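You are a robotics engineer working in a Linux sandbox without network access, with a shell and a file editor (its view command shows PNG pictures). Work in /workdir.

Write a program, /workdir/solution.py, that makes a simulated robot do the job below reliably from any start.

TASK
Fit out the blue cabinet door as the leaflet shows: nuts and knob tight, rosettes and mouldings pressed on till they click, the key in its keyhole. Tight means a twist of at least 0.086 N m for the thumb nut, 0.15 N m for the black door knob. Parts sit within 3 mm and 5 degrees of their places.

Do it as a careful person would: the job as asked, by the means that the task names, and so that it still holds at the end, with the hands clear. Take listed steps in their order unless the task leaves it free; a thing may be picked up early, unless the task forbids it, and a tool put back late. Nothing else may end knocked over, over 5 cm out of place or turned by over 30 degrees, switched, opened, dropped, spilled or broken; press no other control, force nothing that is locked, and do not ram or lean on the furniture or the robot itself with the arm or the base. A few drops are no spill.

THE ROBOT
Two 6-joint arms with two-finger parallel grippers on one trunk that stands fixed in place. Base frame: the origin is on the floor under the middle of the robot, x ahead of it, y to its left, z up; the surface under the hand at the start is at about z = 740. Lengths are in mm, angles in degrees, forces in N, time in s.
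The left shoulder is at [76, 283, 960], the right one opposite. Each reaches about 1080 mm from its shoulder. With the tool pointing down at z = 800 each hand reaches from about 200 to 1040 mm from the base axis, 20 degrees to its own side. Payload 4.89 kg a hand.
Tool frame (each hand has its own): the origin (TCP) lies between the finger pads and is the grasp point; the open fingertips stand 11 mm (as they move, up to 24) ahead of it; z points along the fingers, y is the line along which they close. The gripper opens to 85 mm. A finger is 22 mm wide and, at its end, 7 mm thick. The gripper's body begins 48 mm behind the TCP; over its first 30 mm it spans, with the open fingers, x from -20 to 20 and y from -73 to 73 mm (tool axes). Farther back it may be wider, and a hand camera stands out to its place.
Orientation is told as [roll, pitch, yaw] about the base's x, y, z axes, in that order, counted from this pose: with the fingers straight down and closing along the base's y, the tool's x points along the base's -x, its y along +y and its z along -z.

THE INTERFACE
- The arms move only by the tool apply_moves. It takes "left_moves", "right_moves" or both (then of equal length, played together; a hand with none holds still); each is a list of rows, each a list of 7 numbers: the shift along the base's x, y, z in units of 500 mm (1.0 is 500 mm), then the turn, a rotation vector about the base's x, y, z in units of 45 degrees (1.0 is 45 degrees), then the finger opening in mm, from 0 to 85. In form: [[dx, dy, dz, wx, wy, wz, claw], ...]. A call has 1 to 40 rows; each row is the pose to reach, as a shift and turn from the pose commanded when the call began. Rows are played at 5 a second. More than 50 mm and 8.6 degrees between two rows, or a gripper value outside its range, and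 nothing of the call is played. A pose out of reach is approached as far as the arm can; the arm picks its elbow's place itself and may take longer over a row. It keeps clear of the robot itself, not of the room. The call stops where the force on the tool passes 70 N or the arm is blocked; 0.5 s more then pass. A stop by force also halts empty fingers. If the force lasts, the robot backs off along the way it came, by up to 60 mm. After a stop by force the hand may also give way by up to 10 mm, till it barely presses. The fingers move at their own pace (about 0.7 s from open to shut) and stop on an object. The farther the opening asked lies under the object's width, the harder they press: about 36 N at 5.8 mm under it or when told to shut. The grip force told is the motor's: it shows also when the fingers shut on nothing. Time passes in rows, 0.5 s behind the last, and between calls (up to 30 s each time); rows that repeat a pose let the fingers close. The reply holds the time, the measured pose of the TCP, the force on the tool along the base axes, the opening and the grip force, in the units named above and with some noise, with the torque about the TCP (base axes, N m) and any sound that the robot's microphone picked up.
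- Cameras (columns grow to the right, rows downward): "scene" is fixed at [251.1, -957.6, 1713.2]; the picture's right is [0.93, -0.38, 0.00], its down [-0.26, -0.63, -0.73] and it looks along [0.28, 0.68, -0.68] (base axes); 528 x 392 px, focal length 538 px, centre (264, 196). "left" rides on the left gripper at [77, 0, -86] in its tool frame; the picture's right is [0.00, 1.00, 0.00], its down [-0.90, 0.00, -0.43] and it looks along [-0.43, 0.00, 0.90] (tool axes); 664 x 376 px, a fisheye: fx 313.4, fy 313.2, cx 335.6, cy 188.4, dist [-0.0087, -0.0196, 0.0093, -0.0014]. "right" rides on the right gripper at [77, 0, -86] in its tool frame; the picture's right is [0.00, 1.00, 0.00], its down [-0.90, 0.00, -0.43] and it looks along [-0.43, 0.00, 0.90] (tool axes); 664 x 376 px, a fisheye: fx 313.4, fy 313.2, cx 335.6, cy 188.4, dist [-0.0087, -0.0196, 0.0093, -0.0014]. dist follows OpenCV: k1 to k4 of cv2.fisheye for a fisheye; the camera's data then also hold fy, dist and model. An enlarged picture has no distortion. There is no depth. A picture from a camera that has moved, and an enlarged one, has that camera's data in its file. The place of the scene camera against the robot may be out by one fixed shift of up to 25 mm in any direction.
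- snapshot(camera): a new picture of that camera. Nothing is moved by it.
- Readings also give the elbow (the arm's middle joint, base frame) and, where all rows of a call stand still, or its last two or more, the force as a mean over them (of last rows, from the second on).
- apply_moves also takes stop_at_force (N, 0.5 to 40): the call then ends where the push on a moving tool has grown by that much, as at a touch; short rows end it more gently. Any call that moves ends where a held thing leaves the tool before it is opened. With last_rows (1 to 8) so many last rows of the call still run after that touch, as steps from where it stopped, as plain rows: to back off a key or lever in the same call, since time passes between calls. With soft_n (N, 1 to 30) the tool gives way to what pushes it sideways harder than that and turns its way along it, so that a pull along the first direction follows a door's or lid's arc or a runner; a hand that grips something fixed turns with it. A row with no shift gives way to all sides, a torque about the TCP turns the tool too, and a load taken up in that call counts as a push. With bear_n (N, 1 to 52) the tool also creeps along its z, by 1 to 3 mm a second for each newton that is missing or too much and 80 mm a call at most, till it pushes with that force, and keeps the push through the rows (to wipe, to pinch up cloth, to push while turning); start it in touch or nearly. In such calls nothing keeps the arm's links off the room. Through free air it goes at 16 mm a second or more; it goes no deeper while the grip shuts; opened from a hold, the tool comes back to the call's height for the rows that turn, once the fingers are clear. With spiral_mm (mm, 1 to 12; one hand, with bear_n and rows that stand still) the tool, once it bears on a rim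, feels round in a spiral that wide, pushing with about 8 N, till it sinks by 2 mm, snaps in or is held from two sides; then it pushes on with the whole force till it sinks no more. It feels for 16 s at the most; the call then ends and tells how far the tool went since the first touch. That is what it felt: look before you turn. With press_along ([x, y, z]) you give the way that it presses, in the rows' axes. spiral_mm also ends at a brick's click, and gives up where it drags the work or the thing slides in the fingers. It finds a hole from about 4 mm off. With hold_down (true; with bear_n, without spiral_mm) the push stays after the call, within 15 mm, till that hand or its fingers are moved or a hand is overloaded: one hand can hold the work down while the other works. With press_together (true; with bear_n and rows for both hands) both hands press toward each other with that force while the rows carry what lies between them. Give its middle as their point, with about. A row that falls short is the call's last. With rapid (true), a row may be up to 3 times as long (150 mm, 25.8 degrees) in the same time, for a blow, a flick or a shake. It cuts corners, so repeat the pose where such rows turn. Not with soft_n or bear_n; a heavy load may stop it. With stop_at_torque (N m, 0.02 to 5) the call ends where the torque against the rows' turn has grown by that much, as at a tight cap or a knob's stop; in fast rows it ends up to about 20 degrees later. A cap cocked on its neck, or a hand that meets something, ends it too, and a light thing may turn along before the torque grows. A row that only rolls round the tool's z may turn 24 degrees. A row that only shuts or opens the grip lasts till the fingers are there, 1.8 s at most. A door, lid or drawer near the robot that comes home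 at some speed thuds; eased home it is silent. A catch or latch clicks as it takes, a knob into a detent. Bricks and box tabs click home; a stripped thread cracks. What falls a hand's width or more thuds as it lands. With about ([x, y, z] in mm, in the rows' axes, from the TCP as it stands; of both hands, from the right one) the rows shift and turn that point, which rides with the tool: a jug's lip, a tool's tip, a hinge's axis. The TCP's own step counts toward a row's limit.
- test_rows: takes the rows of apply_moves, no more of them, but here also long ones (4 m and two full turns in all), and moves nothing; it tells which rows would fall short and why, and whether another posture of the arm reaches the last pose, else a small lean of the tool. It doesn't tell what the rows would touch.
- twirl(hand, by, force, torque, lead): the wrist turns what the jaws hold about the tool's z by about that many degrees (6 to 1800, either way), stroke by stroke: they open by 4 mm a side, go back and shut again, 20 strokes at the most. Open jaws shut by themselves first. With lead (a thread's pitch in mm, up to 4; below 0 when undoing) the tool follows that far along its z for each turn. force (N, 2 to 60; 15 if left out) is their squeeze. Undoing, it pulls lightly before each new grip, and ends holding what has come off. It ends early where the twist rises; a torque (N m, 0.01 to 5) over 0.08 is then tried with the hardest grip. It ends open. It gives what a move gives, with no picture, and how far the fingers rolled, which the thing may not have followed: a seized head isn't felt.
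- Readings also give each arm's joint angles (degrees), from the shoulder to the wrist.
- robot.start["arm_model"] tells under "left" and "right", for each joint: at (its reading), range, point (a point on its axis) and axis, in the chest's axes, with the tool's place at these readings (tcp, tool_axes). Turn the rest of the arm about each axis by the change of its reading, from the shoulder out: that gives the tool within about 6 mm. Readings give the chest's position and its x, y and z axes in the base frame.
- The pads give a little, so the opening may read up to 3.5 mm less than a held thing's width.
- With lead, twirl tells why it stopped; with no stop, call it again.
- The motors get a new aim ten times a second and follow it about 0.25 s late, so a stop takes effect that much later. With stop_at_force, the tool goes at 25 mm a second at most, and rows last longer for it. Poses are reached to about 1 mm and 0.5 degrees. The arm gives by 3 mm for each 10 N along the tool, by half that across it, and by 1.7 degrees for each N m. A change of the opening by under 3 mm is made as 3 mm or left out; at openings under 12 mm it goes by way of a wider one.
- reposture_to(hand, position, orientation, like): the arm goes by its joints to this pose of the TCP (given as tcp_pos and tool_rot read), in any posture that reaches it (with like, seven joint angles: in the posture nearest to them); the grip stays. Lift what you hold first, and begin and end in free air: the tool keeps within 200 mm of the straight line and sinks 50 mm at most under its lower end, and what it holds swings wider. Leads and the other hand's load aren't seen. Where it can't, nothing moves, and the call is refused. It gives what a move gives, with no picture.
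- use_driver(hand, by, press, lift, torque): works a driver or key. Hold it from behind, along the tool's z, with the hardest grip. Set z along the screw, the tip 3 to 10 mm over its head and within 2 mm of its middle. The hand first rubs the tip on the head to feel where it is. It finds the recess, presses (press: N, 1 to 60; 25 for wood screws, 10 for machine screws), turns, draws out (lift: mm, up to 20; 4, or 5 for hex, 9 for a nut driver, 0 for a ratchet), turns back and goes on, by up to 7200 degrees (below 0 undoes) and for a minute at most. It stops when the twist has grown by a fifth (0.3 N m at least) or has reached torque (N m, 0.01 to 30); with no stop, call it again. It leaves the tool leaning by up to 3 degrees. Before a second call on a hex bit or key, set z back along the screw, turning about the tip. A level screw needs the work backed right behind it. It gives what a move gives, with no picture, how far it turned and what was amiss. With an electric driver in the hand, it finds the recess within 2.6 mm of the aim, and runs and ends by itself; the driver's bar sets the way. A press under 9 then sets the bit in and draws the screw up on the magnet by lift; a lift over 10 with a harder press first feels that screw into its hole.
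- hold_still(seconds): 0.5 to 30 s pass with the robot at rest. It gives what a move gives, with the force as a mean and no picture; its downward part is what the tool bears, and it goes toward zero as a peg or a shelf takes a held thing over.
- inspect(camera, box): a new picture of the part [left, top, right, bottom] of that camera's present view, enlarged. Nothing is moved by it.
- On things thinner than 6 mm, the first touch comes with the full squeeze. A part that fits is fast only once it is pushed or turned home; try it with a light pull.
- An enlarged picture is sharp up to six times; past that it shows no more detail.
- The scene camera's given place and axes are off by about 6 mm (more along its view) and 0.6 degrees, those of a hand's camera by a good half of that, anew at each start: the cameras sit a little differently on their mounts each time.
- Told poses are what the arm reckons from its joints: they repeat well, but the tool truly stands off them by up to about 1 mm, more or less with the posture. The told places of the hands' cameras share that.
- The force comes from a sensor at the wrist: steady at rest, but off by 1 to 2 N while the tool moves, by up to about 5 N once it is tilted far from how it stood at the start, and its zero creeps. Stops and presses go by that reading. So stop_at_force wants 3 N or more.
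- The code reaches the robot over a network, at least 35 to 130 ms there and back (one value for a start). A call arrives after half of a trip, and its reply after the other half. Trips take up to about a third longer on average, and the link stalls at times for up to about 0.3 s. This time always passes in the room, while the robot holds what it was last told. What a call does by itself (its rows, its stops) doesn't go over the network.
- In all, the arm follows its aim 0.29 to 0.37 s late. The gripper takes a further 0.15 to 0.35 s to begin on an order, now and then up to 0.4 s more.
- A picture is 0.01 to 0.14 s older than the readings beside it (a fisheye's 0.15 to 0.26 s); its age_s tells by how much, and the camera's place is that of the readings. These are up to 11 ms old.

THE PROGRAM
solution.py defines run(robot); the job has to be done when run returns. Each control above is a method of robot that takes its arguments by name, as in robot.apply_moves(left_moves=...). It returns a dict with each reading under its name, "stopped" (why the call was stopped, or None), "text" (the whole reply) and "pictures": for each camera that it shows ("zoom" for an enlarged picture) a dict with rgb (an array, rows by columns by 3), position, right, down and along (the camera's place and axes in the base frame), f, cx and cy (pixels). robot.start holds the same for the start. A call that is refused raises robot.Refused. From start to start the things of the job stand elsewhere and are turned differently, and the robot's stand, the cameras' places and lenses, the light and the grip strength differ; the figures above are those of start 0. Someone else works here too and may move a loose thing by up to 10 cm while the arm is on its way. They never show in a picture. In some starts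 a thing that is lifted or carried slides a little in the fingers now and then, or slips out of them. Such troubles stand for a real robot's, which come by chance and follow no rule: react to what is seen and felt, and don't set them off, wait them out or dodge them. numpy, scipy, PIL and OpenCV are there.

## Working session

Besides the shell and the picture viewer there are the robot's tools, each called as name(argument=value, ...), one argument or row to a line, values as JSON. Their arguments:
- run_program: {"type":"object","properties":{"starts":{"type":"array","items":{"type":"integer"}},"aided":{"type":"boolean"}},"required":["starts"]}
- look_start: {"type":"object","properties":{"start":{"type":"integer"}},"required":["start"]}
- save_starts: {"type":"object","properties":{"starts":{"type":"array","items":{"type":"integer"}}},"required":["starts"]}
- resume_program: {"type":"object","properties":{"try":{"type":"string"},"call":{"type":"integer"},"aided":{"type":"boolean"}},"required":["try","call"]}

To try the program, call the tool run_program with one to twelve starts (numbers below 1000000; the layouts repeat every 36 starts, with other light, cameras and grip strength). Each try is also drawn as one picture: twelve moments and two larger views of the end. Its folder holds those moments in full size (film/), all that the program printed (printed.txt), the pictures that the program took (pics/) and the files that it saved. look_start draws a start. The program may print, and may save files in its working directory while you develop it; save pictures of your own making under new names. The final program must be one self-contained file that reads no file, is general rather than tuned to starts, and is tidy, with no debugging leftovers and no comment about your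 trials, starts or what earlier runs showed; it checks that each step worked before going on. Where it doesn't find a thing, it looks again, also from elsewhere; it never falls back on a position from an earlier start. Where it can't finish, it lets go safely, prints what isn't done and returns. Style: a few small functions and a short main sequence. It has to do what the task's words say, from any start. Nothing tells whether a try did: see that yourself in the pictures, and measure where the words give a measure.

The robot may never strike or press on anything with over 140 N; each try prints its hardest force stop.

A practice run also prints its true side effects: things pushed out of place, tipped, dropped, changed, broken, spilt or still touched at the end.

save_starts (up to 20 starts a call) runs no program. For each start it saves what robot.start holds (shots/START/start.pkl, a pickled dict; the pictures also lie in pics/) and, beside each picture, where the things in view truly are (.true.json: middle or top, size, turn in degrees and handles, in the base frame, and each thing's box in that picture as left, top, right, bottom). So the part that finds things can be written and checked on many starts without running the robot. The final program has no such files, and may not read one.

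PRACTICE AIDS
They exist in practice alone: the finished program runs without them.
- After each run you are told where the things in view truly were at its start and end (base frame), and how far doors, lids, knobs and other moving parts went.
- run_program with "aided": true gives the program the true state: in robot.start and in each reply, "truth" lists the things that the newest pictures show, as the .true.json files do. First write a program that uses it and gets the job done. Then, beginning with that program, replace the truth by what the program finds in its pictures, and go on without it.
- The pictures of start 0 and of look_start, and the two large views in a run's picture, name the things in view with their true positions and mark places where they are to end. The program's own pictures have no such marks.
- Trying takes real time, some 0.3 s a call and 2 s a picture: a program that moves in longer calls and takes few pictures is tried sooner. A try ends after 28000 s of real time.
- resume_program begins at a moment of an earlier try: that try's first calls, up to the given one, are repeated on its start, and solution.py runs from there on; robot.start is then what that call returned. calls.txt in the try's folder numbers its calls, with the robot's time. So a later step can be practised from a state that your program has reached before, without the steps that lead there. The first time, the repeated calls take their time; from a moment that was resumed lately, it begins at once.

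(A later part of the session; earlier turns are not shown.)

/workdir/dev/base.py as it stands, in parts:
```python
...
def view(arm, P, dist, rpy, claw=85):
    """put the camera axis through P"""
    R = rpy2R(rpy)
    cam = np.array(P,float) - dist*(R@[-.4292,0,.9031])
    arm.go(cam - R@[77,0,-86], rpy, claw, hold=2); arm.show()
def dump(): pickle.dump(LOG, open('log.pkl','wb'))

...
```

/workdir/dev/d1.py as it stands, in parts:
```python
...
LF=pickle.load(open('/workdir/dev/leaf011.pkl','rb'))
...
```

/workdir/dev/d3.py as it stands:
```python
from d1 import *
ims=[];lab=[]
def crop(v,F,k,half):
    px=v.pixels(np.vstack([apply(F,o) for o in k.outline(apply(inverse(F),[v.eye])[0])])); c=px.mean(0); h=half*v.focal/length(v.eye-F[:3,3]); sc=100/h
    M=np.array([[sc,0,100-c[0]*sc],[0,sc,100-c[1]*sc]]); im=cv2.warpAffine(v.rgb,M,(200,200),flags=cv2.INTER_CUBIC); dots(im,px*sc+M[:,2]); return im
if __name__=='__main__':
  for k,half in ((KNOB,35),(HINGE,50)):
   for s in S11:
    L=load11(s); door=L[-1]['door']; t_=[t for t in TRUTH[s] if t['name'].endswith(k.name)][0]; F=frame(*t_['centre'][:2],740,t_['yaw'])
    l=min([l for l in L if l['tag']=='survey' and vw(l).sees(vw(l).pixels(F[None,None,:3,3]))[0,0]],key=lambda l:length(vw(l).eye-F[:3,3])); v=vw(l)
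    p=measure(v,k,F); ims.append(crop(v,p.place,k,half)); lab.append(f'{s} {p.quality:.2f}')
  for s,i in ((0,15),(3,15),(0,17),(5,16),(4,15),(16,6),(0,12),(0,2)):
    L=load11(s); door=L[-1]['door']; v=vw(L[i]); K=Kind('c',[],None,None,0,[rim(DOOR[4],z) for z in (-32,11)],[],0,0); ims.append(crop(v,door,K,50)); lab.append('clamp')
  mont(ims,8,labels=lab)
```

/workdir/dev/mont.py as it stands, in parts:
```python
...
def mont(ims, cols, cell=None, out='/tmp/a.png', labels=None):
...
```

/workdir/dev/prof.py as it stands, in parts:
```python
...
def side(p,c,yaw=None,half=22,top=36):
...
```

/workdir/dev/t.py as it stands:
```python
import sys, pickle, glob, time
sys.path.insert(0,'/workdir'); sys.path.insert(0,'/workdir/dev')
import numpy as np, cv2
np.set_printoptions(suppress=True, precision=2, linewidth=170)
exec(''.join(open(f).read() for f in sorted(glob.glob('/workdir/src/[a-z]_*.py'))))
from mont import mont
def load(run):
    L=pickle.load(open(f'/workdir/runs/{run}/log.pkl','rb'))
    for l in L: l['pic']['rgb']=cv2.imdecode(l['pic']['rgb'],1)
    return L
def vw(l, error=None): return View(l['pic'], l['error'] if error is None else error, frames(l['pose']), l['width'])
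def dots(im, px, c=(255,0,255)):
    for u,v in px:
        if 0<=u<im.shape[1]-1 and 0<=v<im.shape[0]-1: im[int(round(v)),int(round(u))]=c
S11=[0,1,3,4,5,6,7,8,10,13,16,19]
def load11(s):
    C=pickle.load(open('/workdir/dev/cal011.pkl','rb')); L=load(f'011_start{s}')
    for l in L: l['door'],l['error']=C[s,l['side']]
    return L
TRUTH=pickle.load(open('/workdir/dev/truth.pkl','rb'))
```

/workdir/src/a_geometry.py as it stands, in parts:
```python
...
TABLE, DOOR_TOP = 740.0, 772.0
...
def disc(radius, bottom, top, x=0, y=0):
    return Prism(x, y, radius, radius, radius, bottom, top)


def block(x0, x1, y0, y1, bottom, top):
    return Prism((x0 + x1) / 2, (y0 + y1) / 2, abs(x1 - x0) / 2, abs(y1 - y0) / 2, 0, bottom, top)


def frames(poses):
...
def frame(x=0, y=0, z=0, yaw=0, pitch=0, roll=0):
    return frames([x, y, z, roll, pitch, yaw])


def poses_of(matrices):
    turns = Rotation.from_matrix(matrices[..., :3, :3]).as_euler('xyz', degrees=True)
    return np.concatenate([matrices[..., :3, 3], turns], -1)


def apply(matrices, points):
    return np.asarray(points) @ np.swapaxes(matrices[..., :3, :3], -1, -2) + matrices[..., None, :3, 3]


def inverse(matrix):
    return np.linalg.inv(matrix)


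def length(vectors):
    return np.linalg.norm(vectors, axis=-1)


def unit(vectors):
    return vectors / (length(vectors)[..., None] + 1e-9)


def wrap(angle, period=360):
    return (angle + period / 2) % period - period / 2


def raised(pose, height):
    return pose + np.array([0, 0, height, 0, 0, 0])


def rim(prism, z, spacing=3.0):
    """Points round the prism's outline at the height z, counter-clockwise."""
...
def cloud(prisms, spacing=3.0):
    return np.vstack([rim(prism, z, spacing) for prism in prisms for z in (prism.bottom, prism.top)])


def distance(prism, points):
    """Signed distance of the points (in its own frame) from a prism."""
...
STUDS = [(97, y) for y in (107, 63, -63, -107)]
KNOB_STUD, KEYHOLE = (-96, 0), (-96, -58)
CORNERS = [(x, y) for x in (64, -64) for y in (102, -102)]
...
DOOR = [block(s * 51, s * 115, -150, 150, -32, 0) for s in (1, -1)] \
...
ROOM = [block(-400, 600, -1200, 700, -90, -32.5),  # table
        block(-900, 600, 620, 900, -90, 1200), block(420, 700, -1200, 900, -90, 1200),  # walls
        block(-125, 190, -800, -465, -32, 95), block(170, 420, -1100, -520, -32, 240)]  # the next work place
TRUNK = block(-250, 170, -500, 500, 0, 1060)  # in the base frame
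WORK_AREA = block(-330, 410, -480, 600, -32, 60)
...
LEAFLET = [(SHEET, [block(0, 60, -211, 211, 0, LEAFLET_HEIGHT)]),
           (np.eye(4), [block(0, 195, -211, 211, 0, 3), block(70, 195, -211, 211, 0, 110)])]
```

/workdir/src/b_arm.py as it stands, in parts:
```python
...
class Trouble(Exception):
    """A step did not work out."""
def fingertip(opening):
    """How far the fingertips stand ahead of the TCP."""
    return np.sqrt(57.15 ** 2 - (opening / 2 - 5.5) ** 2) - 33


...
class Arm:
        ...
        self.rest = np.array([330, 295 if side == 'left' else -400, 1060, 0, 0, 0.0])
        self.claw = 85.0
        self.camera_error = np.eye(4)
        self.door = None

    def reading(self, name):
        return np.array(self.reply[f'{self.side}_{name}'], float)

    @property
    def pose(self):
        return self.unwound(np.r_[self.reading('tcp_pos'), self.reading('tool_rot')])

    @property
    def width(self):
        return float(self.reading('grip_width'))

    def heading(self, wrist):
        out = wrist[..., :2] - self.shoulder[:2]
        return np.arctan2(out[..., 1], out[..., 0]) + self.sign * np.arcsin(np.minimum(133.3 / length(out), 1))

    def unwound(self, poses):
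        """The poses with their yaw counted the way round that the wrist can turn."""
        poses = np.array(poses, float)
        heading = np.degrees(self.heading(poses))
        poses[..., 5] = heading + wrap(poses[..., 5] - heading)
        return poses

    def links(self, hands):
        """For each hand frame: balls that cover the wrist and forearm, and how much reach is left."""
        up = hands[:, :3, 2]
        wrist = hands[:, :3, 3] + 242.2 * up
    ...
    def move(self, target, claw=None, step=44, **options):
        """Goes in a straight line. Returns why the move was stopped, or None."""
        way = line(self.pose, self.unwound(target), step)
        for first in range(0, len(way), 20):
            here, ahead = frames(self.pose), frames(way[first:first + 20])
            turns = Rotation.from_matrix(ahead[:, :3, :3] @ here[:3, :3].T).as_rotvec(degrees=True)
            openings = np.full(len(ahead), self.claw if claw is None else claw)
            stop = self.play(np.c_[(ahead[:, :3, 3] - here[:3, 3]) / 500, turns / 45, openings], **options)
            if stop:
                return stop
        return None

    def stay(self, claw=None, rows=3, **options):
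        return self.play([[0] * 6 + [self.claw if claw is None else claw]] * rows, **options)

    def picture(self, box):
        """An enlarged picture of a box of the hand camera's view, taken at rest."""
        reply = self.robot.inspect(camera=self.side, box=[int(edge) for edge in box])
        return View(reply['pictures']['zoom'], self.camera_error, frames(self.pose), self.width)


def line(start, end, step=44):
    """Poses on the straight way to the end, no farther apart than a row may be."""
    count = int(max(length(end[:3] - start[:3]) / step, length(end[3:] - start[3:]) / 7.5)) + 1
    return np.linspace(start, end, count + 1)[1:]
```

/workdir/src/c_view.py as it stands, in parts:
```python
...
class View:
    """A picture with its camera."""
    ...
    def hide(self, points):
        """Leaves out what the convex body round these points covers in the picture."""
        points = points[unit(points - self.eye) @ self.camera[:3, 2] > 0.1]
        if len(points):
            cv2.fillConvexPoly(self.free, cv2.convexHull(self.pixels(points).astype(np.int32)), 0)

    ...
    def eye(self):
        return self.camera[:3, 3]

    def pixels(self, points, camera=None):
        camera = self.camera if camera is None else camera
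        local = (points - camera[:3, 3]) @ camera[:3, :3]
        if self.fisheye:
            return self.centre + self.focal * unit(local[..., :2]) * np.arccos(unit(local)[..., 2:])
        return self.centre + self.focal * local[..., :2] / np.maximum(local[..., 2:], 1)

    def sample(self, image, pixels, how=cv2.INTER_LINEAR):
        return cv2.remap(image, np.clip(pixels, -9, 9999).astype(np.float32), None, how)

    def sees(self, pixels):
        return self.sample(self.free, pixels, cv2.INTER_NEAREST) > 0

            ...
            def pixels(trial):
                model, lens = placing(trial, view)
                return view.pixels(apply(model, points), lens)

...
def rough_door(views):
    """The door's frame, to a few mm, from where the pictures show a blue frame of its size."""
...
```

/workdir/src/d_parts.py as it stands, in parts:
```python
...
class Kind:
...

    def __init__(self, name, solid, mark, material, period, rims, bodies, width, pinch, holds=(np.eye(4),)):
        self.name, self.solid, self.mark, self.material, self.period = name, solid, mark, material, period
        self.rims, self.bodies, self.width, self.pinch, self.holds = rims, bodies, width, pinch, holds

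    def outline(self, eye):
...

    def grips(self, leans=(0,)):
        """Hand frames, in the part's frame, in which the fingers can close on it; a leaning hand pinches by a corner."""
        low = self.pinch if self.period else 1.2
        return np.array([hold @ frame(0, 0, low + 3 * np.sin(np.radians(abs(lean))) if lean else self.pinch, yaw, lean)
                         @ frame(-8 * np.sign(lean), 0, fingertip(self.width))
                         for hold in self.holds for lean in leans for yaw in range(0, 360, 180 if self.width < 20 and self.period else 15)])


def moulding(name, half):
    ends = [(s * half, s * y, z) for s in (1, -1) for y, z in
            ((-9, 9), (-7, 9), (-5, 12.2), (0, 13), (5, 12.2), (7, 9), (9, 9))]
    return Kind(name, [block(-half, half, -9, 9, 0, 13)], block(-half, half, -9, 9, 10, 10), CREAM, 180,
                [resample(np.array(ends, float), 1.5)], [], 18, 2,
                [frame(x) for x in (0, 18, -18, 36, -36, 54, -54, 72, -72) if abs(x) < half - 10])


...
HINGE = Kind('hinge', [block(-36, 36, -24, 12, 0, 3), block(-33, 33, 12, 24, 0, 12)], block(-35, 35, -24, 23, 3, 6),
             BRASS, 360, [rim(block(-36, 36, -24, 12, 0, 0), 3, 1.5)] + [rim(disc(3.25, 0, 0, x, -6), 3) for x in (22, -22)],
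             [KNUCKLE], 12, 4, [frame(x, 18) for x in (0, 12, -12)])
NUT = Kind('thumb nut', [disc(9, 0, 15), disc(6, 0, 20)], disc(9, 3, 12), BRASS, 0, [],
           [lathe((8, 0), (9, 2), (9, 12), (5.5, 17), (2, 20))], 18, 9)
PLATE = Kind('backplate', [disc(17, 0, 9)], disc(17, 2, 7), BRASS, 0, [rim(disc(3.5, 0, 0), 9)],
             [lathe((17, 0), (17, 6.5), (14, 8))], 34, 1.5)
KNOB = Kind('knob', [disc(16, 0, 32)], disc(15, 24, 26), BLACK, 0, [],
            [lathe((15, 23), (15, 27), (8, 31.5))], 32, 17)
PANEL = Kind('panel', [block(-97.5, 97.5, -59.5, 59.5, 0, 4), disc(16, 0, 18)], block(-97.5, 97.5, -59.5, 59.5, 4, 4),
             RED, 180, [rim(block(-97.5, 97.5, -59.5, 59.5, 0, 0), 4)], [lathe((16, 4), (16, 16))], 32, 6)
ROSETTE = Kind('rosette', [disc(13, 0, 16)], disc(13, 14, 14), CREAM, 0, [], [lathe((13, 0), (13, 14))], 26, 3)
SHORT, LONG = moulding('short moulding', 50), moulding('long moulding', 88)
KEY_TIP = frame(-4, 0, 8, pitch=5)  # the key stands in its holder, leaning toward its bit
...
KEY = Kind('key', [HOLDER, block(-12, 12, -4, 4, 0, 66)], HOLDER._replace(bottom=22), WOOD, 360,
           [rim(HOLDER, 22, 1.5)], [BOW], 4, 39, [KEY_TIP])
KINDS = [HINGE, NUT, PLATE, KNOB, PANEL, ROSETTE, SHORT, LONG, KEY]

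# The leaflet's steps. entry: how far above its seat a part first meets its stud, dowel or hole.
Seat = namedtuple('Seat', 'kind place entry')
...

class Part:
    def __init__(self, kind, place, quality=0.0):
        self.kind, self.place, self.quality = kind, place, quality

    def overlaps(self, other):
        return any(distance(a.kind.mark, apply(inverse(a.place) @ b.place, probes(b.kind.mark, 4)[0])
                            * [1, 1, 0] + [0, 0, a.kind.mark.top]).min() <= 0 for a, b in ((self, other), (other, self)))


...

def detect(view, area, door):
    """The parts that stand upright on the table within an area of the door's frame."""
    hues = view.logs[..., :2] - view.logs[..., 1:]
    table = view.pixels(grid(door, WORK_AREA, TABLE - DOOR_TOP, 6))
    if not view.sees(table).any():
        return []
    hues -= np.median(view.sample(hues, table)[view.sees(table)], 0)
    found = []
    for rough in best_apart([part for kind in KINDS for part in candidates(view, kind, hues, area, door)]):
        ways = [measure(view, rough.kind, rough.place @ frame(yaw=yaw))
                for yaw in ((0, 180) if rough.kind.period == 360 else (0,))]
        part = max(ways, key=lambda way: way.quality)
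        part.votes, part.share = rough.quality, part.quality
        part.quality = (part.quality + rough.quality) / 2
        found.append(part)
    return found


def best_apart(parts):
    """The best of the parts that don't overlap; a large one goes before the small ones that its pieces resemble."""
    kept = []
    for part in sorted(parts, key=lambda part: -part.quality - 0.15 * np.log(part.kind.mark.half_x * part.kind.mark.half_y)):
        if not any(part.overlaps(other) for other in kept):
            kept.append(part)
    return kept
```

View /tmp/a.png

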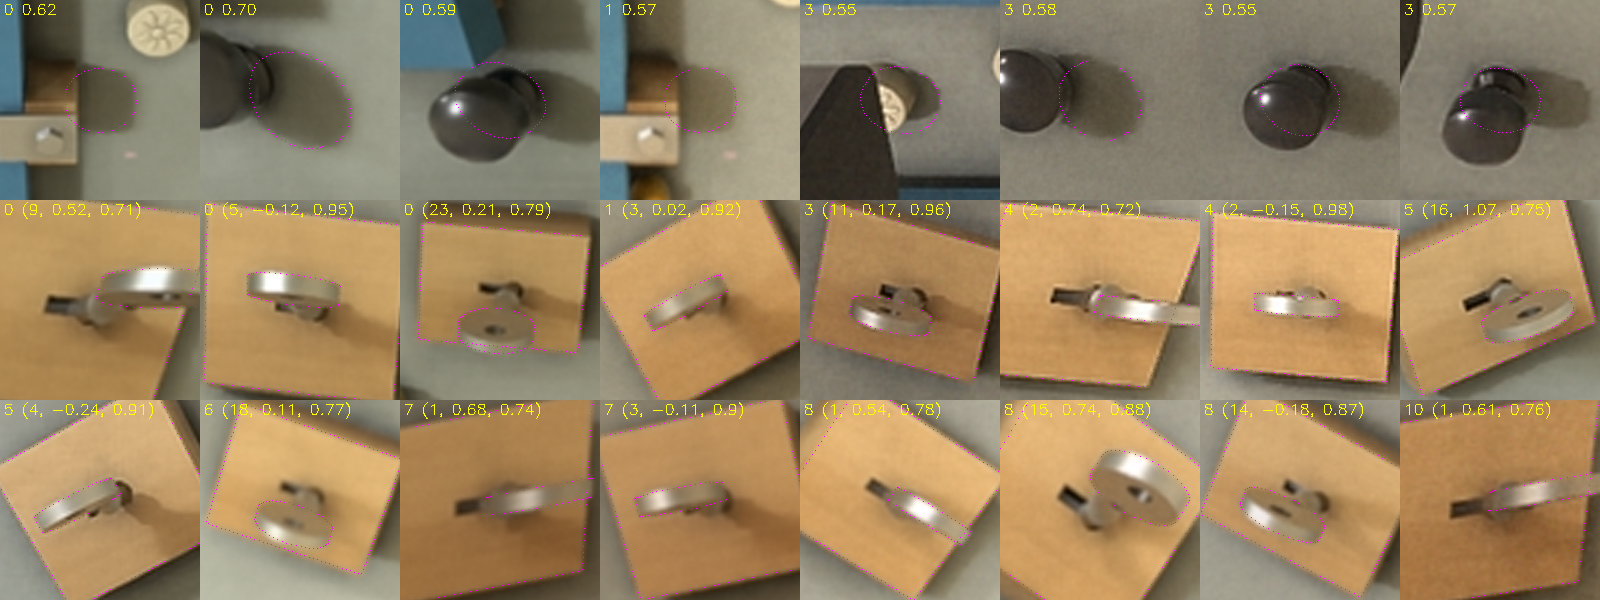

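```bash
cd /workdir && python - <<'E'
import re
def sub(f,a,b):
    s=open(f).read(); assert s.count(a)==1,(f,a,s.count(a)); open(f,'w').write(s.replace(a,b))
f='src/b_arm.py'
sub(f,'''        for first in range(0, len(way), 20):
            here, ahead = frames(self.pose), frames(way[first:first + 20])
''','''        rows = 20 if length(way[-1, 3:] - way[0, 3:]) > 160 else 40
        for first in range(0, len(way), rows):
            here, ahead = frames(self.pose), frames(way[first:first + rows])
''')
sub(f,'''    def stay(self''','''    def reach(self, target, claw=None, **options):
        """A move that has to get there."""
        stop = self.move(target, claw, **options)
        if stop:
            raise Trouble(f'the {self.side} arm was {stop}')

    def stay(self''')
sub(f,'''    def picture(self, box):
        """An enlarged picture of a box of the hand camera's view, taken at rest."""
        reply = self.robot.inspect(camera=self.side, box=[int(edge) for edge in box])
''','''    def picture(self):
        """The middle of the hand camera's view, enlarged, taken at rest."""
        self.stay(rows=1)
        reply = self.robot.inspect(camera=self.side, box=[148, 0, 524, 376])
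''')
f='src/d_parts.py'
sub(f,'''        part.votes, part.share = rough.quality, part.quality
        part.quality = (part.quality + rough.quality) / 2
''','''        part.quality = (part.quality + rough.quality) / 2 - 0.25 * (part.kind is KNOB and not glints(view, part))
''')
sub(f,'''def detect(view''','''def glints(view, part):
    """Whether the knob has the bright spot that a shadow lacks."""
    points = apply(part.place, np.vstack([rim(disc(radius, 0, 0), 25) for radius in (4, 8, 12)]))
    brightness = view.sample(view.logs, view.pixels(points)[None]).mean(2)
    return brightness.max() - np.median(brightness) > 0.5


def detect(view''')
sub(f,'''    def overlaps(self, other):''','''    @property
    def at(self):
        return self.place[:3, 3]

    def matches(self, other):
        """Whether the other is this part again. If so, its frame is turned the way round that this one's is."""
        period = 180 if self.kind is KEY else self.kind.period
        turn = poses_of(inverse(self.place) @ other.place)[5]
        rest = wrap(turn, period) if period else 0
        if other.kind is not self.kind or length(other.at - self.at) > 5 or abs(rest) > 8:
            return False
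        other.place = other.place @ frame(yaw=rest - turn)
        return True

    def overlaps(self, other):''')
sub(f,'''    def grips(self, leans=(0,)):
        """Hand frames, in the part's frame, in which the fingers can close on it; a leaning hand pinches by a corner."""
        low = self.pinch if self.period else 1.2
        return np.array([hold @ frame(0, 0, low + 3 * np.sin(np.radians(abs(lean))) if lean else self.pinch, yaw, lean)
                         @ frame(-8 * np.sign(lean), 0, fingertip(self.width))
                         for hold in self.holds for lean in leans for yaw in range(0, 360, 180 if self.width < 20 and self.period else 15)])
''','''    def grips(self, leans=(0,), shifts=(0,)):
        """Hand frames, in the part's frame, in which the fingers close on it. A leaning hand pinches by a corner."""
        yaws = range(0, 360, 180 if self.period and self is not PANEL else 15)
        low = self.pinch if self.period else 1.2
        hands = [frame(0, 0, low + 3 * np.sin(np.radians(abs(lean))) if lean else self.pinch, 0, lean)
                 @ frame(shift - 8 * np.sign(lean), 0, fingertip(self.width))
                 for lean in leans for shift in (shifts if lean == 0 else (0,))]
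        return np.array([hold @ frame(yaw=yaw) @ hand for hold in self.holds for yaw in yaws for hand in hands])
''')
sub(f,"self.width, self.pinch, self.holds = rims, bodies, width, pinch, holds","self.width, self.pinch, self.holds = rims, bodies, width, pinch, holds\n        self.opening = max(width + 6, 14)")
sub(f,"(2, 20))], 18, 9)","(2, 20))], 18, 10)")
s=open(f).read(); i=s.index("# The leaflet's steps."); j=s.index("class Part:")
s=s[:i]+'''# The leaflet's steps. entry: how far above its seat a part meets its stud, dowel or hole. rest: how far above it
# the part stops before it is screwed or pressed home.
Seat = namedtuple('Seat', 'kind place entry rest')
SEATS = [Seat(HINGE, frame(103, y, 0, -90), 13, 0) for y in (85, -85)] \\
    + [Seat(NUT, frame(*stud, 3), 10, 3.5) for stud in STUDS] \\
    + [Seat(PLATE, frame(*KNOB_STUD), 18, 0), Seat(KNOB, frame(*KNOB_STUD, 9), 9, 6.6)] \\
    + [Seat(PANEL, frame(0, 0, -5, 90), 13, 0)] \\
    + [Seat(ROSETTE, frame(*corner), 8, 1) for corner in CORNERS] \\
    + [Seat(SHORT, frame(0, y), 8, 1) for y in (102, -102)] \\
    + [Seat(LONG, frame(x, 0, 0, 90), 8, 1) for x in (64, -64)] \\
    + [Seat(KEY, frame(*KEYHOLE, -16, -90) @ inverse(KEY_TIP), 17, 0)]
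THREADS = {NUT: (0.8, 0.12), KNOB: (1.0, 0.2)}  # pitch, and the twist (N m) to tighten with
PUSHES = {ROSETTE: 25, SHORT: 35, LONG: 35}  # N


'''+s[j:]
open(f,'w').write(s)
E
cat > src/e_bench.py <<'E'


# ---------------------------------------------------------------- what is where, and how to get there

CARRY = TABLE + 88  # a carried part's underside clears everything on the table and the door at this height
LEANS = (0, -15, -28, -40, 15, 28, 40)
LOOKOUTS = [(-190, -60), (10, -60), (220, -60), (220, -320), (10, -320), (-190, -320),
            (-190, 170), (10, 170), (220, 170), (220, 410), (10, 410), (-190, 410)]

# grip: the hand's frame in the part's. goal: the part's frame where it is to be put.
Plan = namedtuple('Plan', 'ease part arm grip goal')


def hover(hand, part_place):
    """The pose above a hand frame at which the part that it holds there is at the carrying height."""
    poses = poses_of(hand)
    poses[..., 2] += CARRY - part_place[..., 2, 3]
    return poses


def body(kind):
    """Points that cover a carried part."""
    return cloud([block(-12, 12, -3, 3, 8, 66)] if kind is KEY else kind.solid, 12)


def easiest(plans):
    return max((plan for plan in plans if plan and np.isfinite(plan.ease)), key=lambda plan: plan.ease, default=None)


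class Bench:
    def __init__(self, robot):
        self.arms = [Arm(robot, 'right'), Arm(robot, 'left')]
        self.door = rough_door([View(picture) for picture in robot.start['pictures'].values()])
        self.leaflet = None
        self.seen, self.fitted = [], []

    def wanted(self, kind):
        return sum(seat.kind is kind for seat in SEATS) - sum(part.kind is kind for part in self.fitted)

    def loose(self, kinds=KINDS):
        """The parts that still lie about: of each kind the likeliest of those seen."""
        likeliest = sorted(self.seen, key=lambda part: -part.quality)
        return [part for kind in kinds for part in [part for part in likeliest if part.kind is kind][:self.wanted(kind)]]

    def furniture(self):
        if self.leaflet is None:
            return [(self.door, ROOM + DOOR + [block(200, 420, -330, 330, -32, 240)])]
        return [(self.door, ROOM + DOOR)] + [(self.leaflet @ place, prisms) for place, prisms in LEAFLET]

    def obstacles(self, arm, without=(), more=()):
        resting = [(frames(other.rest), [disc(100, -30, 330)]) for other in self.arms if other is not arm]
        parts = [(part.place, part.kind.solid) for part in [*self.loose(), *self.fitted, *more] if part not in without]
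        return self.furniture() + [(np.eye(4), [TRUNK])] + resting + parts

    def note(self, view):
        """Brings the list of loose parts up to date with a picture."""
        for prism in DOOR[:6] + ROOM[3:]:
            view.hide(apply(self.door, cloud([prism], 10)))
        for place, prisms in LEAFLET:
            view.hide(apply(self.leaflet @ place, cloud(prisms, 10)))
        for part in self.fitted:
            view.hide(apply(part.place, body(part.kind)))
        fresh = detect(view, WORK_AREA, self.door)
        for part in self.seen:
            twin = next((other for other in fresh if part.matches(other)), None)
            if twin:
                fresh.remove(twin)
                part.place = twin.place if twin.quality > part.quality else part.place
                part.quality = max(part.quality, twin.quality)
            elif view.sees(view.pixels(apply(part.place, rim(part.kind.mark, part.kind.mark.top)))[None]).mean() > 0.9:
                part.quality -= (150 / length(part.at - view.eye)) ** 2
        self.seen = best_apart([part for part in self.seen + fresh if part.quality > 0.42])

    def route(self, arm, target, opening, load):
        """Poses by way of which the arm gets to the target without touching anything."""
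        start, target, obstacles = arm.pose, arm.unwound(target), self.obstacles(arm)
        allowed = np.minimum(arm.gaps([start, target], opening, obstacles, load).min(0) - 2, 3)
        hubs = apply(self.door, [(x, y, z) for x in (-220, -100, 20) for y in (-250, 0, 250) for z in (150, 270)])
        ways = [[]] + [[np.r_[hub, start[3:]], np.r_[hub, target[3:]]] for hub in hubs]
        ways += [[raised(start, up), *way, raised(target, up)] for way in ways for up in (50, 130)]
        ways = [arm.unwound([start, *way, target]) for way in ways]
        for way in sorted(ways, key=lambda way: (length(np.diff(way[:, :3], axis=0))).sum()):
            if all((arm.gaps(line(a, b, 25), opening, obstacles, load) > allowed).all() for a, b in zip(way, way[1:])):
                return way[1:]
        raise Trouble(f'the {arm.side} arm has no free way')

    def go(self, arm, target, claw=None, load=None):
        """Takes one arm to a pose in free air, after the other has gone to rest."""
        for other in self.arms:
            if other is not arm and length(other.pose[:3] - other.rest[:3]) > 20:
                for pose in self.route(other, other.rest, other.width, None):
                    other.reach(pose)
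        for pose in self.route(arm, target, max(arm.width, claw or 0), load):
            arm.reach(pose, claw)

    def look_at(self, point, height=310, yaw=0):
        """A picture of a point of the table, from above it or as near to that as either hand gets."""
        offsets = np.array([(x, y, 0) for x in range(-300, 101, 20) for y in range(-160, 161, 40)], float)
        ideal = frames(np.r_[point[:2], TABLE + height, 0, 0, yaw]) @ frame(-20)
        poses = poses_of(ideal) + np.c_[offsets, 0 * offsets][np.argsort(length(offsets), kind='stable')]
        arms = self.arms if apply(inverse(self.door), [point])[0, 1] < 40 else self.arms[::-1]
        for batch, arm in itertools.product(np.array_split(poses, 9), arms):
            free = arm.gaps(batch, 85, self.obstacles(arm)).min(1) > 3
            if free.any():
                self.go(arm, batch[free.argmax()], 85)
                return arm.picture()
        raise Trouble('no place to look from')

    def ease(self, arm, hands, places, opening, obstacles):
        """How well the hand comes straight down to each frame, for a part at the places: -inf if it can't."""
        low, high = poses_of(hands), hover(hands, places)
        score, ok = np.full(len(hands), -np.inf), arm.links(hands)[2] > 0
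        if ok.any():
            gaps = np.min([arm.gaps(low[ok] + share * (high - low)[ok], opening, obstacles) for share in (0, 0.3, 1)], 0)
            tight = (np.maximum(8 - gaps[:, 1:], 0) ** 2).sum(1) + 0.3 * np.maximum(40 - gaps[:, -1], 0)
            score[ok] = np.where(gaps.min(1) > 0.4, -tight - 0.1 * np.abs(low[ok, 5]) - np.abs(low[ok, 4]), -np.inf)
        return score

    def takes(self, part, grips, without=(), more=()):
        """The plans, as yet without a goal, by which either hand can take a part: the easiest first."""
        plans = []
        for arm in self.arms:
            obstacles = self.obstacles(arm, [part, *without], more)
            scores = self.ease(arm, part.place @ grips, part.place, part.kind.opening, obstacles)
            scores -= 0.5 * np.abs(grips[:, 0, 3])
            plans += [Plan(score, part, arm, grip, None) for score, grip in zip(scores, grips) if np.isfinite(score)]
        return sorted(plans, key=lambda plan: -plan.ease)

    def direct(self, part, seat, without=(), more=()):
        """The easiest plan that takes a part straight to its seat, or None."""
        kind, plans = part.kind, []
        takes = self.takes(part, kind.grips(LEANS if kind is KEY else (0,)), without, more)
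        for arm in self.arms:
            own = [take for take in takes if take.arm is arm][:None if kind.period else 1]
            goals = [arm.door @ seat.place @ frame(yaw=yaw) for yaw in range(0, 360, kind.period or 15)]
            ways = [take._replace(goal=goal) for take in own for goal in goals]
            if ways:
                hands = np.array([way.goal @ way.grip for way in ways])
                scores = self.ease(arm, hands, goals[0], kind.opening, self.obstacles(arm, [part, *without]))
                plans += [way._replace(ease=way.ease + score) for way, score in zip(ways, scores)]
        return easiest(plans)

    def room(self, part, places):
        """How far the part would be from all else in each of these frames on the table."""
        others = [(other.place, other.kind.solid) for other in self.loose() if other is not part]
        points = apply(places, np.vstack([rim(prism, 2, 10) for prism in part.kind.solid])).astype(np.float32)
        return np.min([distance(prism, apply(inverse(place), points)).min(1)
                       for place, prisms in self.furniture() + others for prism in prisms if prism is not ROOM[0]], 0)

    def aside(self, part, seat):
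        """A plan that carries a part to a free spot of the table from where it can go straight to the seat, or None."""
        takes = self.takes(part, part.kind.grips(LEANS, (0, 5, -5)))
        spots = sorted(itertools.product(range(-300, 101, 25), range(-350, 351, 25)),
                       key=lambda spot: np.hypot(spot[0] + 190, 0.6 * spot[1]))
        places = self.door @ frames([(x, y, TABLE - DOOR_TOP, 0, 0, yaw) for x, y in spots for yaw in range(0, 360, 45)])
        places = places[(self.room(part, places) > 25) & (length(places[:, :3, 3] - part.at) > 20)][:160]
        for take in takes[:6] if len(places) else []:
            obstacles = self.obstacles(take.arm, [part])
            scores = self.ease(take.arm, places @ take.grip, places, part.kind.opening, obstacles)
            for index in np.argsort(0.1 * np.arange(len(scores)) - scores)[:min(12, np.isfinite(scores).sum())]:
                if self.direct(Part(part.kind, places[index]), seat, [part]):
                    return take._replace(goal=places[index])
        return None

    def drag(self, part):
        """A plan that slides a flat part, under the shut fingers, to where they can get round it, or None."""
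        if part.kind.flat is None:
            return None
        presses = np.array([frame(0, 0, part.kind.flat, yaw, lean) @ frame(-11 * np.sign(lean), 0, fingertip(0))
                            for yaw in range(0, 360, 15) for lean in (0, -20, -35, -45, 20, 35, 45)])
        for far, angle in itertools.product((10, 25, 45, 70, 100, 140), np.radians(range(0, 360, 30))):
            way = frames([(step * np.cos(angle), step * np.sin(angle), 0, 0, 0, 0)
                          for step in np.linspace(0, far, 8)]) @ part.place
            room = self.room(part, way)
            if room.min() < min(room[0] - 0.5, 4):
                continue
            ends = self.takes(Part(part.kind, way[-1]), part.kind.grips(LEANS), [part])
            if not ends or ends[0].ease < -130:
                continue
            plans = []
            for arm in self.arms:
                scores = np.min([self.ease(arm, place @ presses, place, 0, self.obstacles(arm, [part]))
                                 for place in way[[0, 3, -1]]], 0)
                plans.append(Plan(scores.max(), part, arm, presses[scores.argmax()], way[-1]))
            if easiest(plans):
                return easiest(plans)
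        return None
E
python - <<'E'
def sub(f,a,b):
    s=open(f).read(); assert s.count(a)==1,(f,a,s.count(a)); open(f,'w').write(s.replace(a,b))
f='/workdir/src/d_parts.py'
sub(f,"width, pinch, holds=(np.eye(4),)):","width, pinch, holds=(np.eye(4),), flat=None):")
sub(f,"        self.opening = max(width + 6, 14)","        self.flat, self.opening = flat, max(width + 6, 14)")
sub(f,"if abs(x) < half - 10])","if abs(x) < half - 10], 13)")
sub(f,"for x in (0, 12, -12)])","for x in (0, 12, -12)], 3)")
E
cat > dev/p1.py <<'E'
from d1 import *
import types
def bench(s):
    L=load11(s); R=types.SimpleNamespace(start=pickle.load(open(f'/workdir/shots/{s}/start.pkl','rb')))
    B=Bench(R); B.door=L[-1]['door']; B.leaflet=LF[s]
    for a in B.arms: a.door=B.door
    try:
        K={k.name:k for k in KINDS}; B.seen=[Part(K[n],F,q) for n,F,q in pickle.load(open(f'/tmp/seen{s}.pkl','rb'))]
    except FileNotFoundError:
        for l in L:
            if l['tag']=='survey': B.note(vw(l))
        pickle.dump([(p.kind.name,p.place,p.quality) for p in B.seen],open(f'/tmp/seen{s}.pkl','wb'))
    for p in B.seen:
        if p.kind is KEY and p.place[1,0]>0: p.place=p.place@frame(yaw=180)
    return B
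def dsc(B,F): return tuple(poses_of(inverse(B.door)@F)[[0,1,5]].round().astype(int).tolist())
if __name__=='__main__':
  for s in (eval(sys.argv[1]) if len(sys.argv)>1 else S11):
    B=bench(s); t=time.time(); out=[]
    print(s,B.door[:2,3].round(),len(B.loose()),'lowq',[(p.kind.name[:5],round(float(p.quality),2)) for p in B.loose() if p.quality<0.62],'extra',[(p.kind.name[:5],round(float(p.quality),2)) for p in B.seen if p not in B.loose()],'MISS',[t_['name'] for t_ in TRUTH[s] if not any(length(p.at[:2]-t_['centre'][:2])<6 for p in B.loose())])
    for seat in SEATS:
        for k in range(5):
            parts=B.loose([seat.kind]); pl=easiest([B.direct(p,seat) for p in parts])
            if pl: B.seen.remove(pl.part); B.fitted.append(Part(seat.kind,pl.goal)); out.append(pl.arm.side[0]); break
            t0=time.time()
            pl=next((x for p in parts for x in [B.aside(p,seat)] if x),None); how='aside'
            if not pl: pl=next((x for p in parts for x in [B.drag(p)] if x),None); how='drag'
            if not pl: out.append(f'STUCK {seat.kind.name} {[dsc(B,p.place) for p in parts]} {time.time()-t0:.0f}s'); B.fitted.append(Part(seat.kind,B.door@seat.place)); break
            out.append(f'[{how} {seat.kind.name[:7]} {dsc(B,pl.part.place)} {pl.arm.side[0]}{poses_of(pl.part.place@pl.grip)[4]:.0f}>{dsc(B,pl.goal)[:2]} {time.time()-t0:.0f}s]'); pl.part.place=pl.goal
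    print('  ',f'{time.time()-t:.0f}s',' '.join(out),flush=True)
E
cd dev; rm -f /tmp/seen*.pkl; export OMP_NUM_THREADS=1; (python p1.py "S11[:6]" > /tmp/o1 2>&1 & python p1.py "S11[6:]" > /tmp/o2 2>&1; wait); cat /tmp/o1 /tmp/o2
```

```text
0 [619. -40.] 18 lowq [('knob', 0.59)] extra [] MISS ['black door knob']
   3s r l l l l l [aside backpla (348, 270, 0) l-15>(-200, 0) 0s] r l r r l [aside rosette (31, 521, 0) l-28>(-175, 0) 1s] r STUCK rosette [(-22, 44, 0)] 0s r r r r l
1 [721. -41.] 18 lowq [] extra [] MISS []
   4s l [aside hinge (231, 297, 61) l0>(-200, -50) 1s] r l l [aside thumb n (17, 454, 0) l15>(-175, -25) 1s] r STUCK thumb nut [(57, 159, 0)] 1s l r r l [aside rosette (-61, 452, 0) l-15>(-200, 0) 0s] r l [aside rosette (203, 451, 0) l-15>(-200, 0) 0s] r r [aside short m (270, -361, 8) r-15>(-200, 0) 0s] r r r l
3 [770. -41.] 18 lowq [] extra [('knob', 0.5)] MISS []
   33s [drag hinge (-85, 307, 163) l0>(-75, 307) 6s] [drag hinge (-75, 307, 163) l0>(-66, 312) 6s] [drag hinge (-66, 312, 163) l0>(-66, 322) 6s] [drag hinge (-66, 322, 163) l0>(-61, 331) 5s] [drag hinge (-61, 331, 163) l0>(-61, 341) 5s] [aside hinge (-61, 341, 163) l0>(-200, 0) 1s] r l l [aside thumb n (-142, 465, 0) l-15>(-200, 0) 1s] r [aside thumb n (142, 43, 0) l-15>(-200, 0) 1s] r l l r l [aside rosette (73, 507, 0) l-28>(-200, 0) 1s] r STUCK rosette [(8, -11, 0), (-13, 53, 0)] 1s STUCK rosette [(8, -11, 0)] 0s r [drag short m (314, -273, 119) r-45>(253, -308) 0s] [aside short m (253, -308, 119) r40>(-200, -25) 0s] r r r l
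4 [669. -40.] 18 lowq [] extra [] MISS ['black door knob']
   5s l [drag hinge (59, 514, 0) l20>(9, 427) 2s] [aside hinge (9, 427, 0) l-15>(-200, 0) 1s] r l r r [aside thumb n (-36, 524, 0) l-28>(-200, 0) 1s] r l [aside knob (332, 347, 0) l-15>(-200, 0) 0s] r r r r l [aside rosette (339, 256, 0) l-28>(-200, 0) 0s] r r r r r l
5 [719. -40.] 18 lowq [('knob', 0.61)] extra [('short', 0.47), ('knob', 0.53), ('knob', 0.42)] MISS []
   4s l [aside hinge (43, 502, -106) l-15>(-200, 0) 1s] r l l r r r r r l [aside rosette (84, 173, 0) l0>(-200, 0) 1s] r l [aside rosette (259, 395, 0) l-15>(-200, 0) 0s] r r r r [drag long mo (313, -326, 70) r-20>(274, -304) 1s] [aside long mo (274, -304, 70) r28>(-225, 0) 0s] r l
6 [620.  60.] 18 lowq [('knob', 0.59)] extra [] MISS []
   1s l l l l l l l l r l l l STUCK rosette [(134, -91, 0)] 0s r r r r l
7 [620. -40.] 18 lowq [] extra [] MISS []
   7s l [drag hinge (20, 542, 33) l-35>(8, 520) 1s] [aside hinge (8, 520, 33) l-40>(-200, 0) 1s] r r l l r r l r l l l r [drag short m (212, -444, 38) r35>(190, -431) 2s] r STUCK short moulding [(-16, -16, 126)] 1s r r l
8 [769. -40.] 18 lowq [] extra [] MISS []
   32s [drag hinge (187, 376, 23) l-20>(197, 376) 5s] [drag hinge (197, 376, 23) l-20>(207, 376) 7s] [drag hinge (207, 376, 23) l-20>(217, 376) 6s] [drag hinge (217, 376, 23) l-20>(227, 376) 5s] [drag hinge (227, 376, 23) l-20>(237, 376) 5s] r l l r [aside thumb n (287, 350, 0) l-28>(-200, 0) 0s] r l l r l [aside rosette (-56, 454, 0) l15>(-200, 0) 0s] r l [aside rosette (165, 224, 0) l-15>(-200, 0) 0s] r r [drag short m (282, -249, 7) r-35>(273, -244) 0s] [aside short m (273, -244, 7) r-40>(-200, 0) 0s] r r [drag long mo (144, 85, 77) l-20>(144, 130) 1s] [aside long mo (144, 130, 77) l28>(-225, 0) 0s] r l
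10 [620.   9.] 18 lowq [] extra [('short', 0.52)] MISS []
   4s l [aside hinge (141, 470, -108) l-15>(-200, 100) 1s] r l l l l l r r l l r r r STUCK short moulding [(25, 7, 84)] 2s r r l
13 [720.  10.] 18 lowq [('knob', 0.52)] extra [('long ', 0.47)] MISS []
   4s l r l l l [aside thumb n (184, 445, 0) l-15>(-200, 0) 1s] r r r r l l l [aside rosette (137, 11, 0) l0>(-200, 0) 1s] r r STUCK short moulding [(-8, -2, 48)] 2s r r l
16 [770.  10.] 18 lowq [('knob', 0.58)] extra [] MISS []
   4s l [aside hinge (-59, 527, 156) l40>(-200, 0) 1s] r l l r [aside thumb n (213, 471, 0) l-15>(-200, 0) 0s] r l l r l [aside rosette (26, 223, 0) l0>(-200, 0) 0s] r l STUCK rosette [(131, 81, 0)] 0s r [drag short m (177, -435, 6) r-20>(216, -413) 1s] [aside short m (216, -413, 6) r-15>(-200, 0) 0s] r r r l
19 [719. -39.] 18 lowq [] extra [('short', 0.44), ('knob', 0.46)] MISS []
   3s l r l l r [aside thumb n (-101, 515, 0) l28>(-200, 0) 1s] r STUCK backplate [(132, -47, 0)] 0s l r l r l [aside rosette (139, 109, 0) l0>(-200, 0) 0s] r r STUCK short moulding [(4, 26, 152)] 1s r r l
```

```bash
cd /workdir/dev && cat > p2.py <<'E'
from p1 import *
for s in (0,4):
    B=bench(s); print([(p.at.round(),p.quality) for p in B.seen if p.kind is KNOB],[t['centre'] for t in TRUTH[s] if 'door knob' in t['name']])
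for s in (3,8):
    B=bench(s); print(s,'leaflet',dsc(B,B.leaflet))
    for seat in SEATS[:2]:
      for a in B.arms:
        g=HINGE.grips(); goal=B.door@seat.place
        for sh in (0,1):
            P=poses_of(goal@g)+sh*(hover(goal@g,goal)-poses_of(goal@g))
            G=a.gaps(P,18,B.obstacles(a)); print(a.side,sh,G.min(1).round(1),G.argmin(1),G.shape[1],a.unwound(P)[:,5].round())
    print([dsc(B,p.place) for p in B.loose([HINGE])])
E
python p2.py
```

```text
[(array([751., 110., 740.]), np.float64(0.5932776358782076))] [[763.0, 97.0, 756.0]]
[(array([1002.,  307.,  740.]), np.float64(0.643086691790936))] [[1023.0, 304.0, 756.0]]
3 leaflet (195, 32, 0)
right 0 [-38.7 -38.7 -32.9 -32.9 -44.7 -44.7] [59 59 59 59 59 59] 60 [-90.  90. -90.  90. -90.  90.]
right 1 [-46.  -46.  -40.2 -40.2 -51.9 -51.9] [59 59 59 59 59 59] 60 [-90.  90. -90.  90. -90.  90.]
left 0 [ 1.5  1.5 -3.6 -3.6 -1.2 -1.2] [59 59 59 59 11 11] 60 [-90.  90. -90.  90. -90.  90.]
left 1 [ -6.2  -6.2 -11.2 -11.2  -1.3  -1.3] [59 59 59 59 59 59] 60 [-90.  90. -90.  90. -90.  90.]
right 0 [ 4.1  4.1 -1.2 -1.2 -1.2 -1.2] [ 5  5 14 14 13 13] 60 [-90.  90. -90.  90. -90.  90.]
right 1 [24.2 24.2 28.2 28.2 20.1 20.1] [59 59 59 59 59 59] 60 [-90.  90. -90.  90. -90.  90.]
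left 0 [-81.  -81.  -87.7 -87.7 -74.5 -74.5] [59 59 59 59 59 59] 60 [-90.  90. -90.  90. -90.  90.]
left 1 [-87.9 -87.9 -94.5 -94.5 -81.4 -81.4] [59 59 59 59 59 59] 60 [-90.  90. -90.  90. -90.  90.]
[(-85, 307, 163), (-267, 377, 141)]
8 leaflet (204, 2, 0)
right 0 [-38.5 -38.5 -32.7 -32.7 -44.5 -44.5] [59 59 59 59 59 59] 60 [-90.  90. -90.  90. -90.  90.]
right 1 [-45.8 -45.8 -40.  -40.  -51.7 -51.7] [59 59 59 59 59 59] 60 [-90.  90. -90.  90. -90.  90.]
left 0 [ 2.5  2.5 -2.5 -2.5 -1.2 -1.2] [59 59 59 59 11 11] 60 [-90.  90. -90.  90. -90.  90.]
left 1 [ -5.1  -5.1 -10.1 -10.1  -0.2  -0.2] [59 59 59 59 59 59] 60 [-90.  90. -90.  90. -90.  90.]
right 0 [ 4.1  4.1 -1.2 -1.2 -1.2 -1.2] [ 5  5 14 14 13 13] 60 [-90.  90. -90.  90. -90.  90.]
right 1 [24.5 24.5 28.4 28.4 20.4 20.4] [59 59 59 59 59 59] 60 [-90.  90. -90.  90. -90.  90.]
left 0 [-80.  -80.  -86.7 -86.7 -73.5 -73.5] [59 59 59 59 59 59] 60 [-90.  90. -90.  90. -90.  90.]
left 1 [-87.  -87.  -93.6 -93.6 -80.4 -80.4] [59 59 59 59 59 59] 60 [-90.  90. -90.  90. -90.  90.]
[(187, 376, 23), (-87, 226, 156)]
```

```bash
cd /workdir/dev && cat > k2.py <<'E'
from d3 import *
ims=[];lab=[]
for s in S11:
    L=load11(s); tk=[t for t in TRUTH[s] if t['name']=='black door knob']
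    if not tk: continue
    F=frame(*tk[0]['centre'][:2],740)
    for i,l in enumerate(L):
        v=vw(l); px=v.pixels(apply(F,rim(disc(25,0,0),20)))
        if v.sees(px[None]).all() and length(v.eye-F[:3,3])<(330 if s not in (0,4) else 480):
            ims.append(crop(v,F,KNOB,30)); lab.append(f'{s} {length(v.eye-F[:3,3]):.0f} {np.degrees(np.arccos(unit(v.eye-F[:3,3])[2])):.0f}')
mont(ims[:32],8,labels=lab)
E
python k2.py
```

```text
(no output)
```

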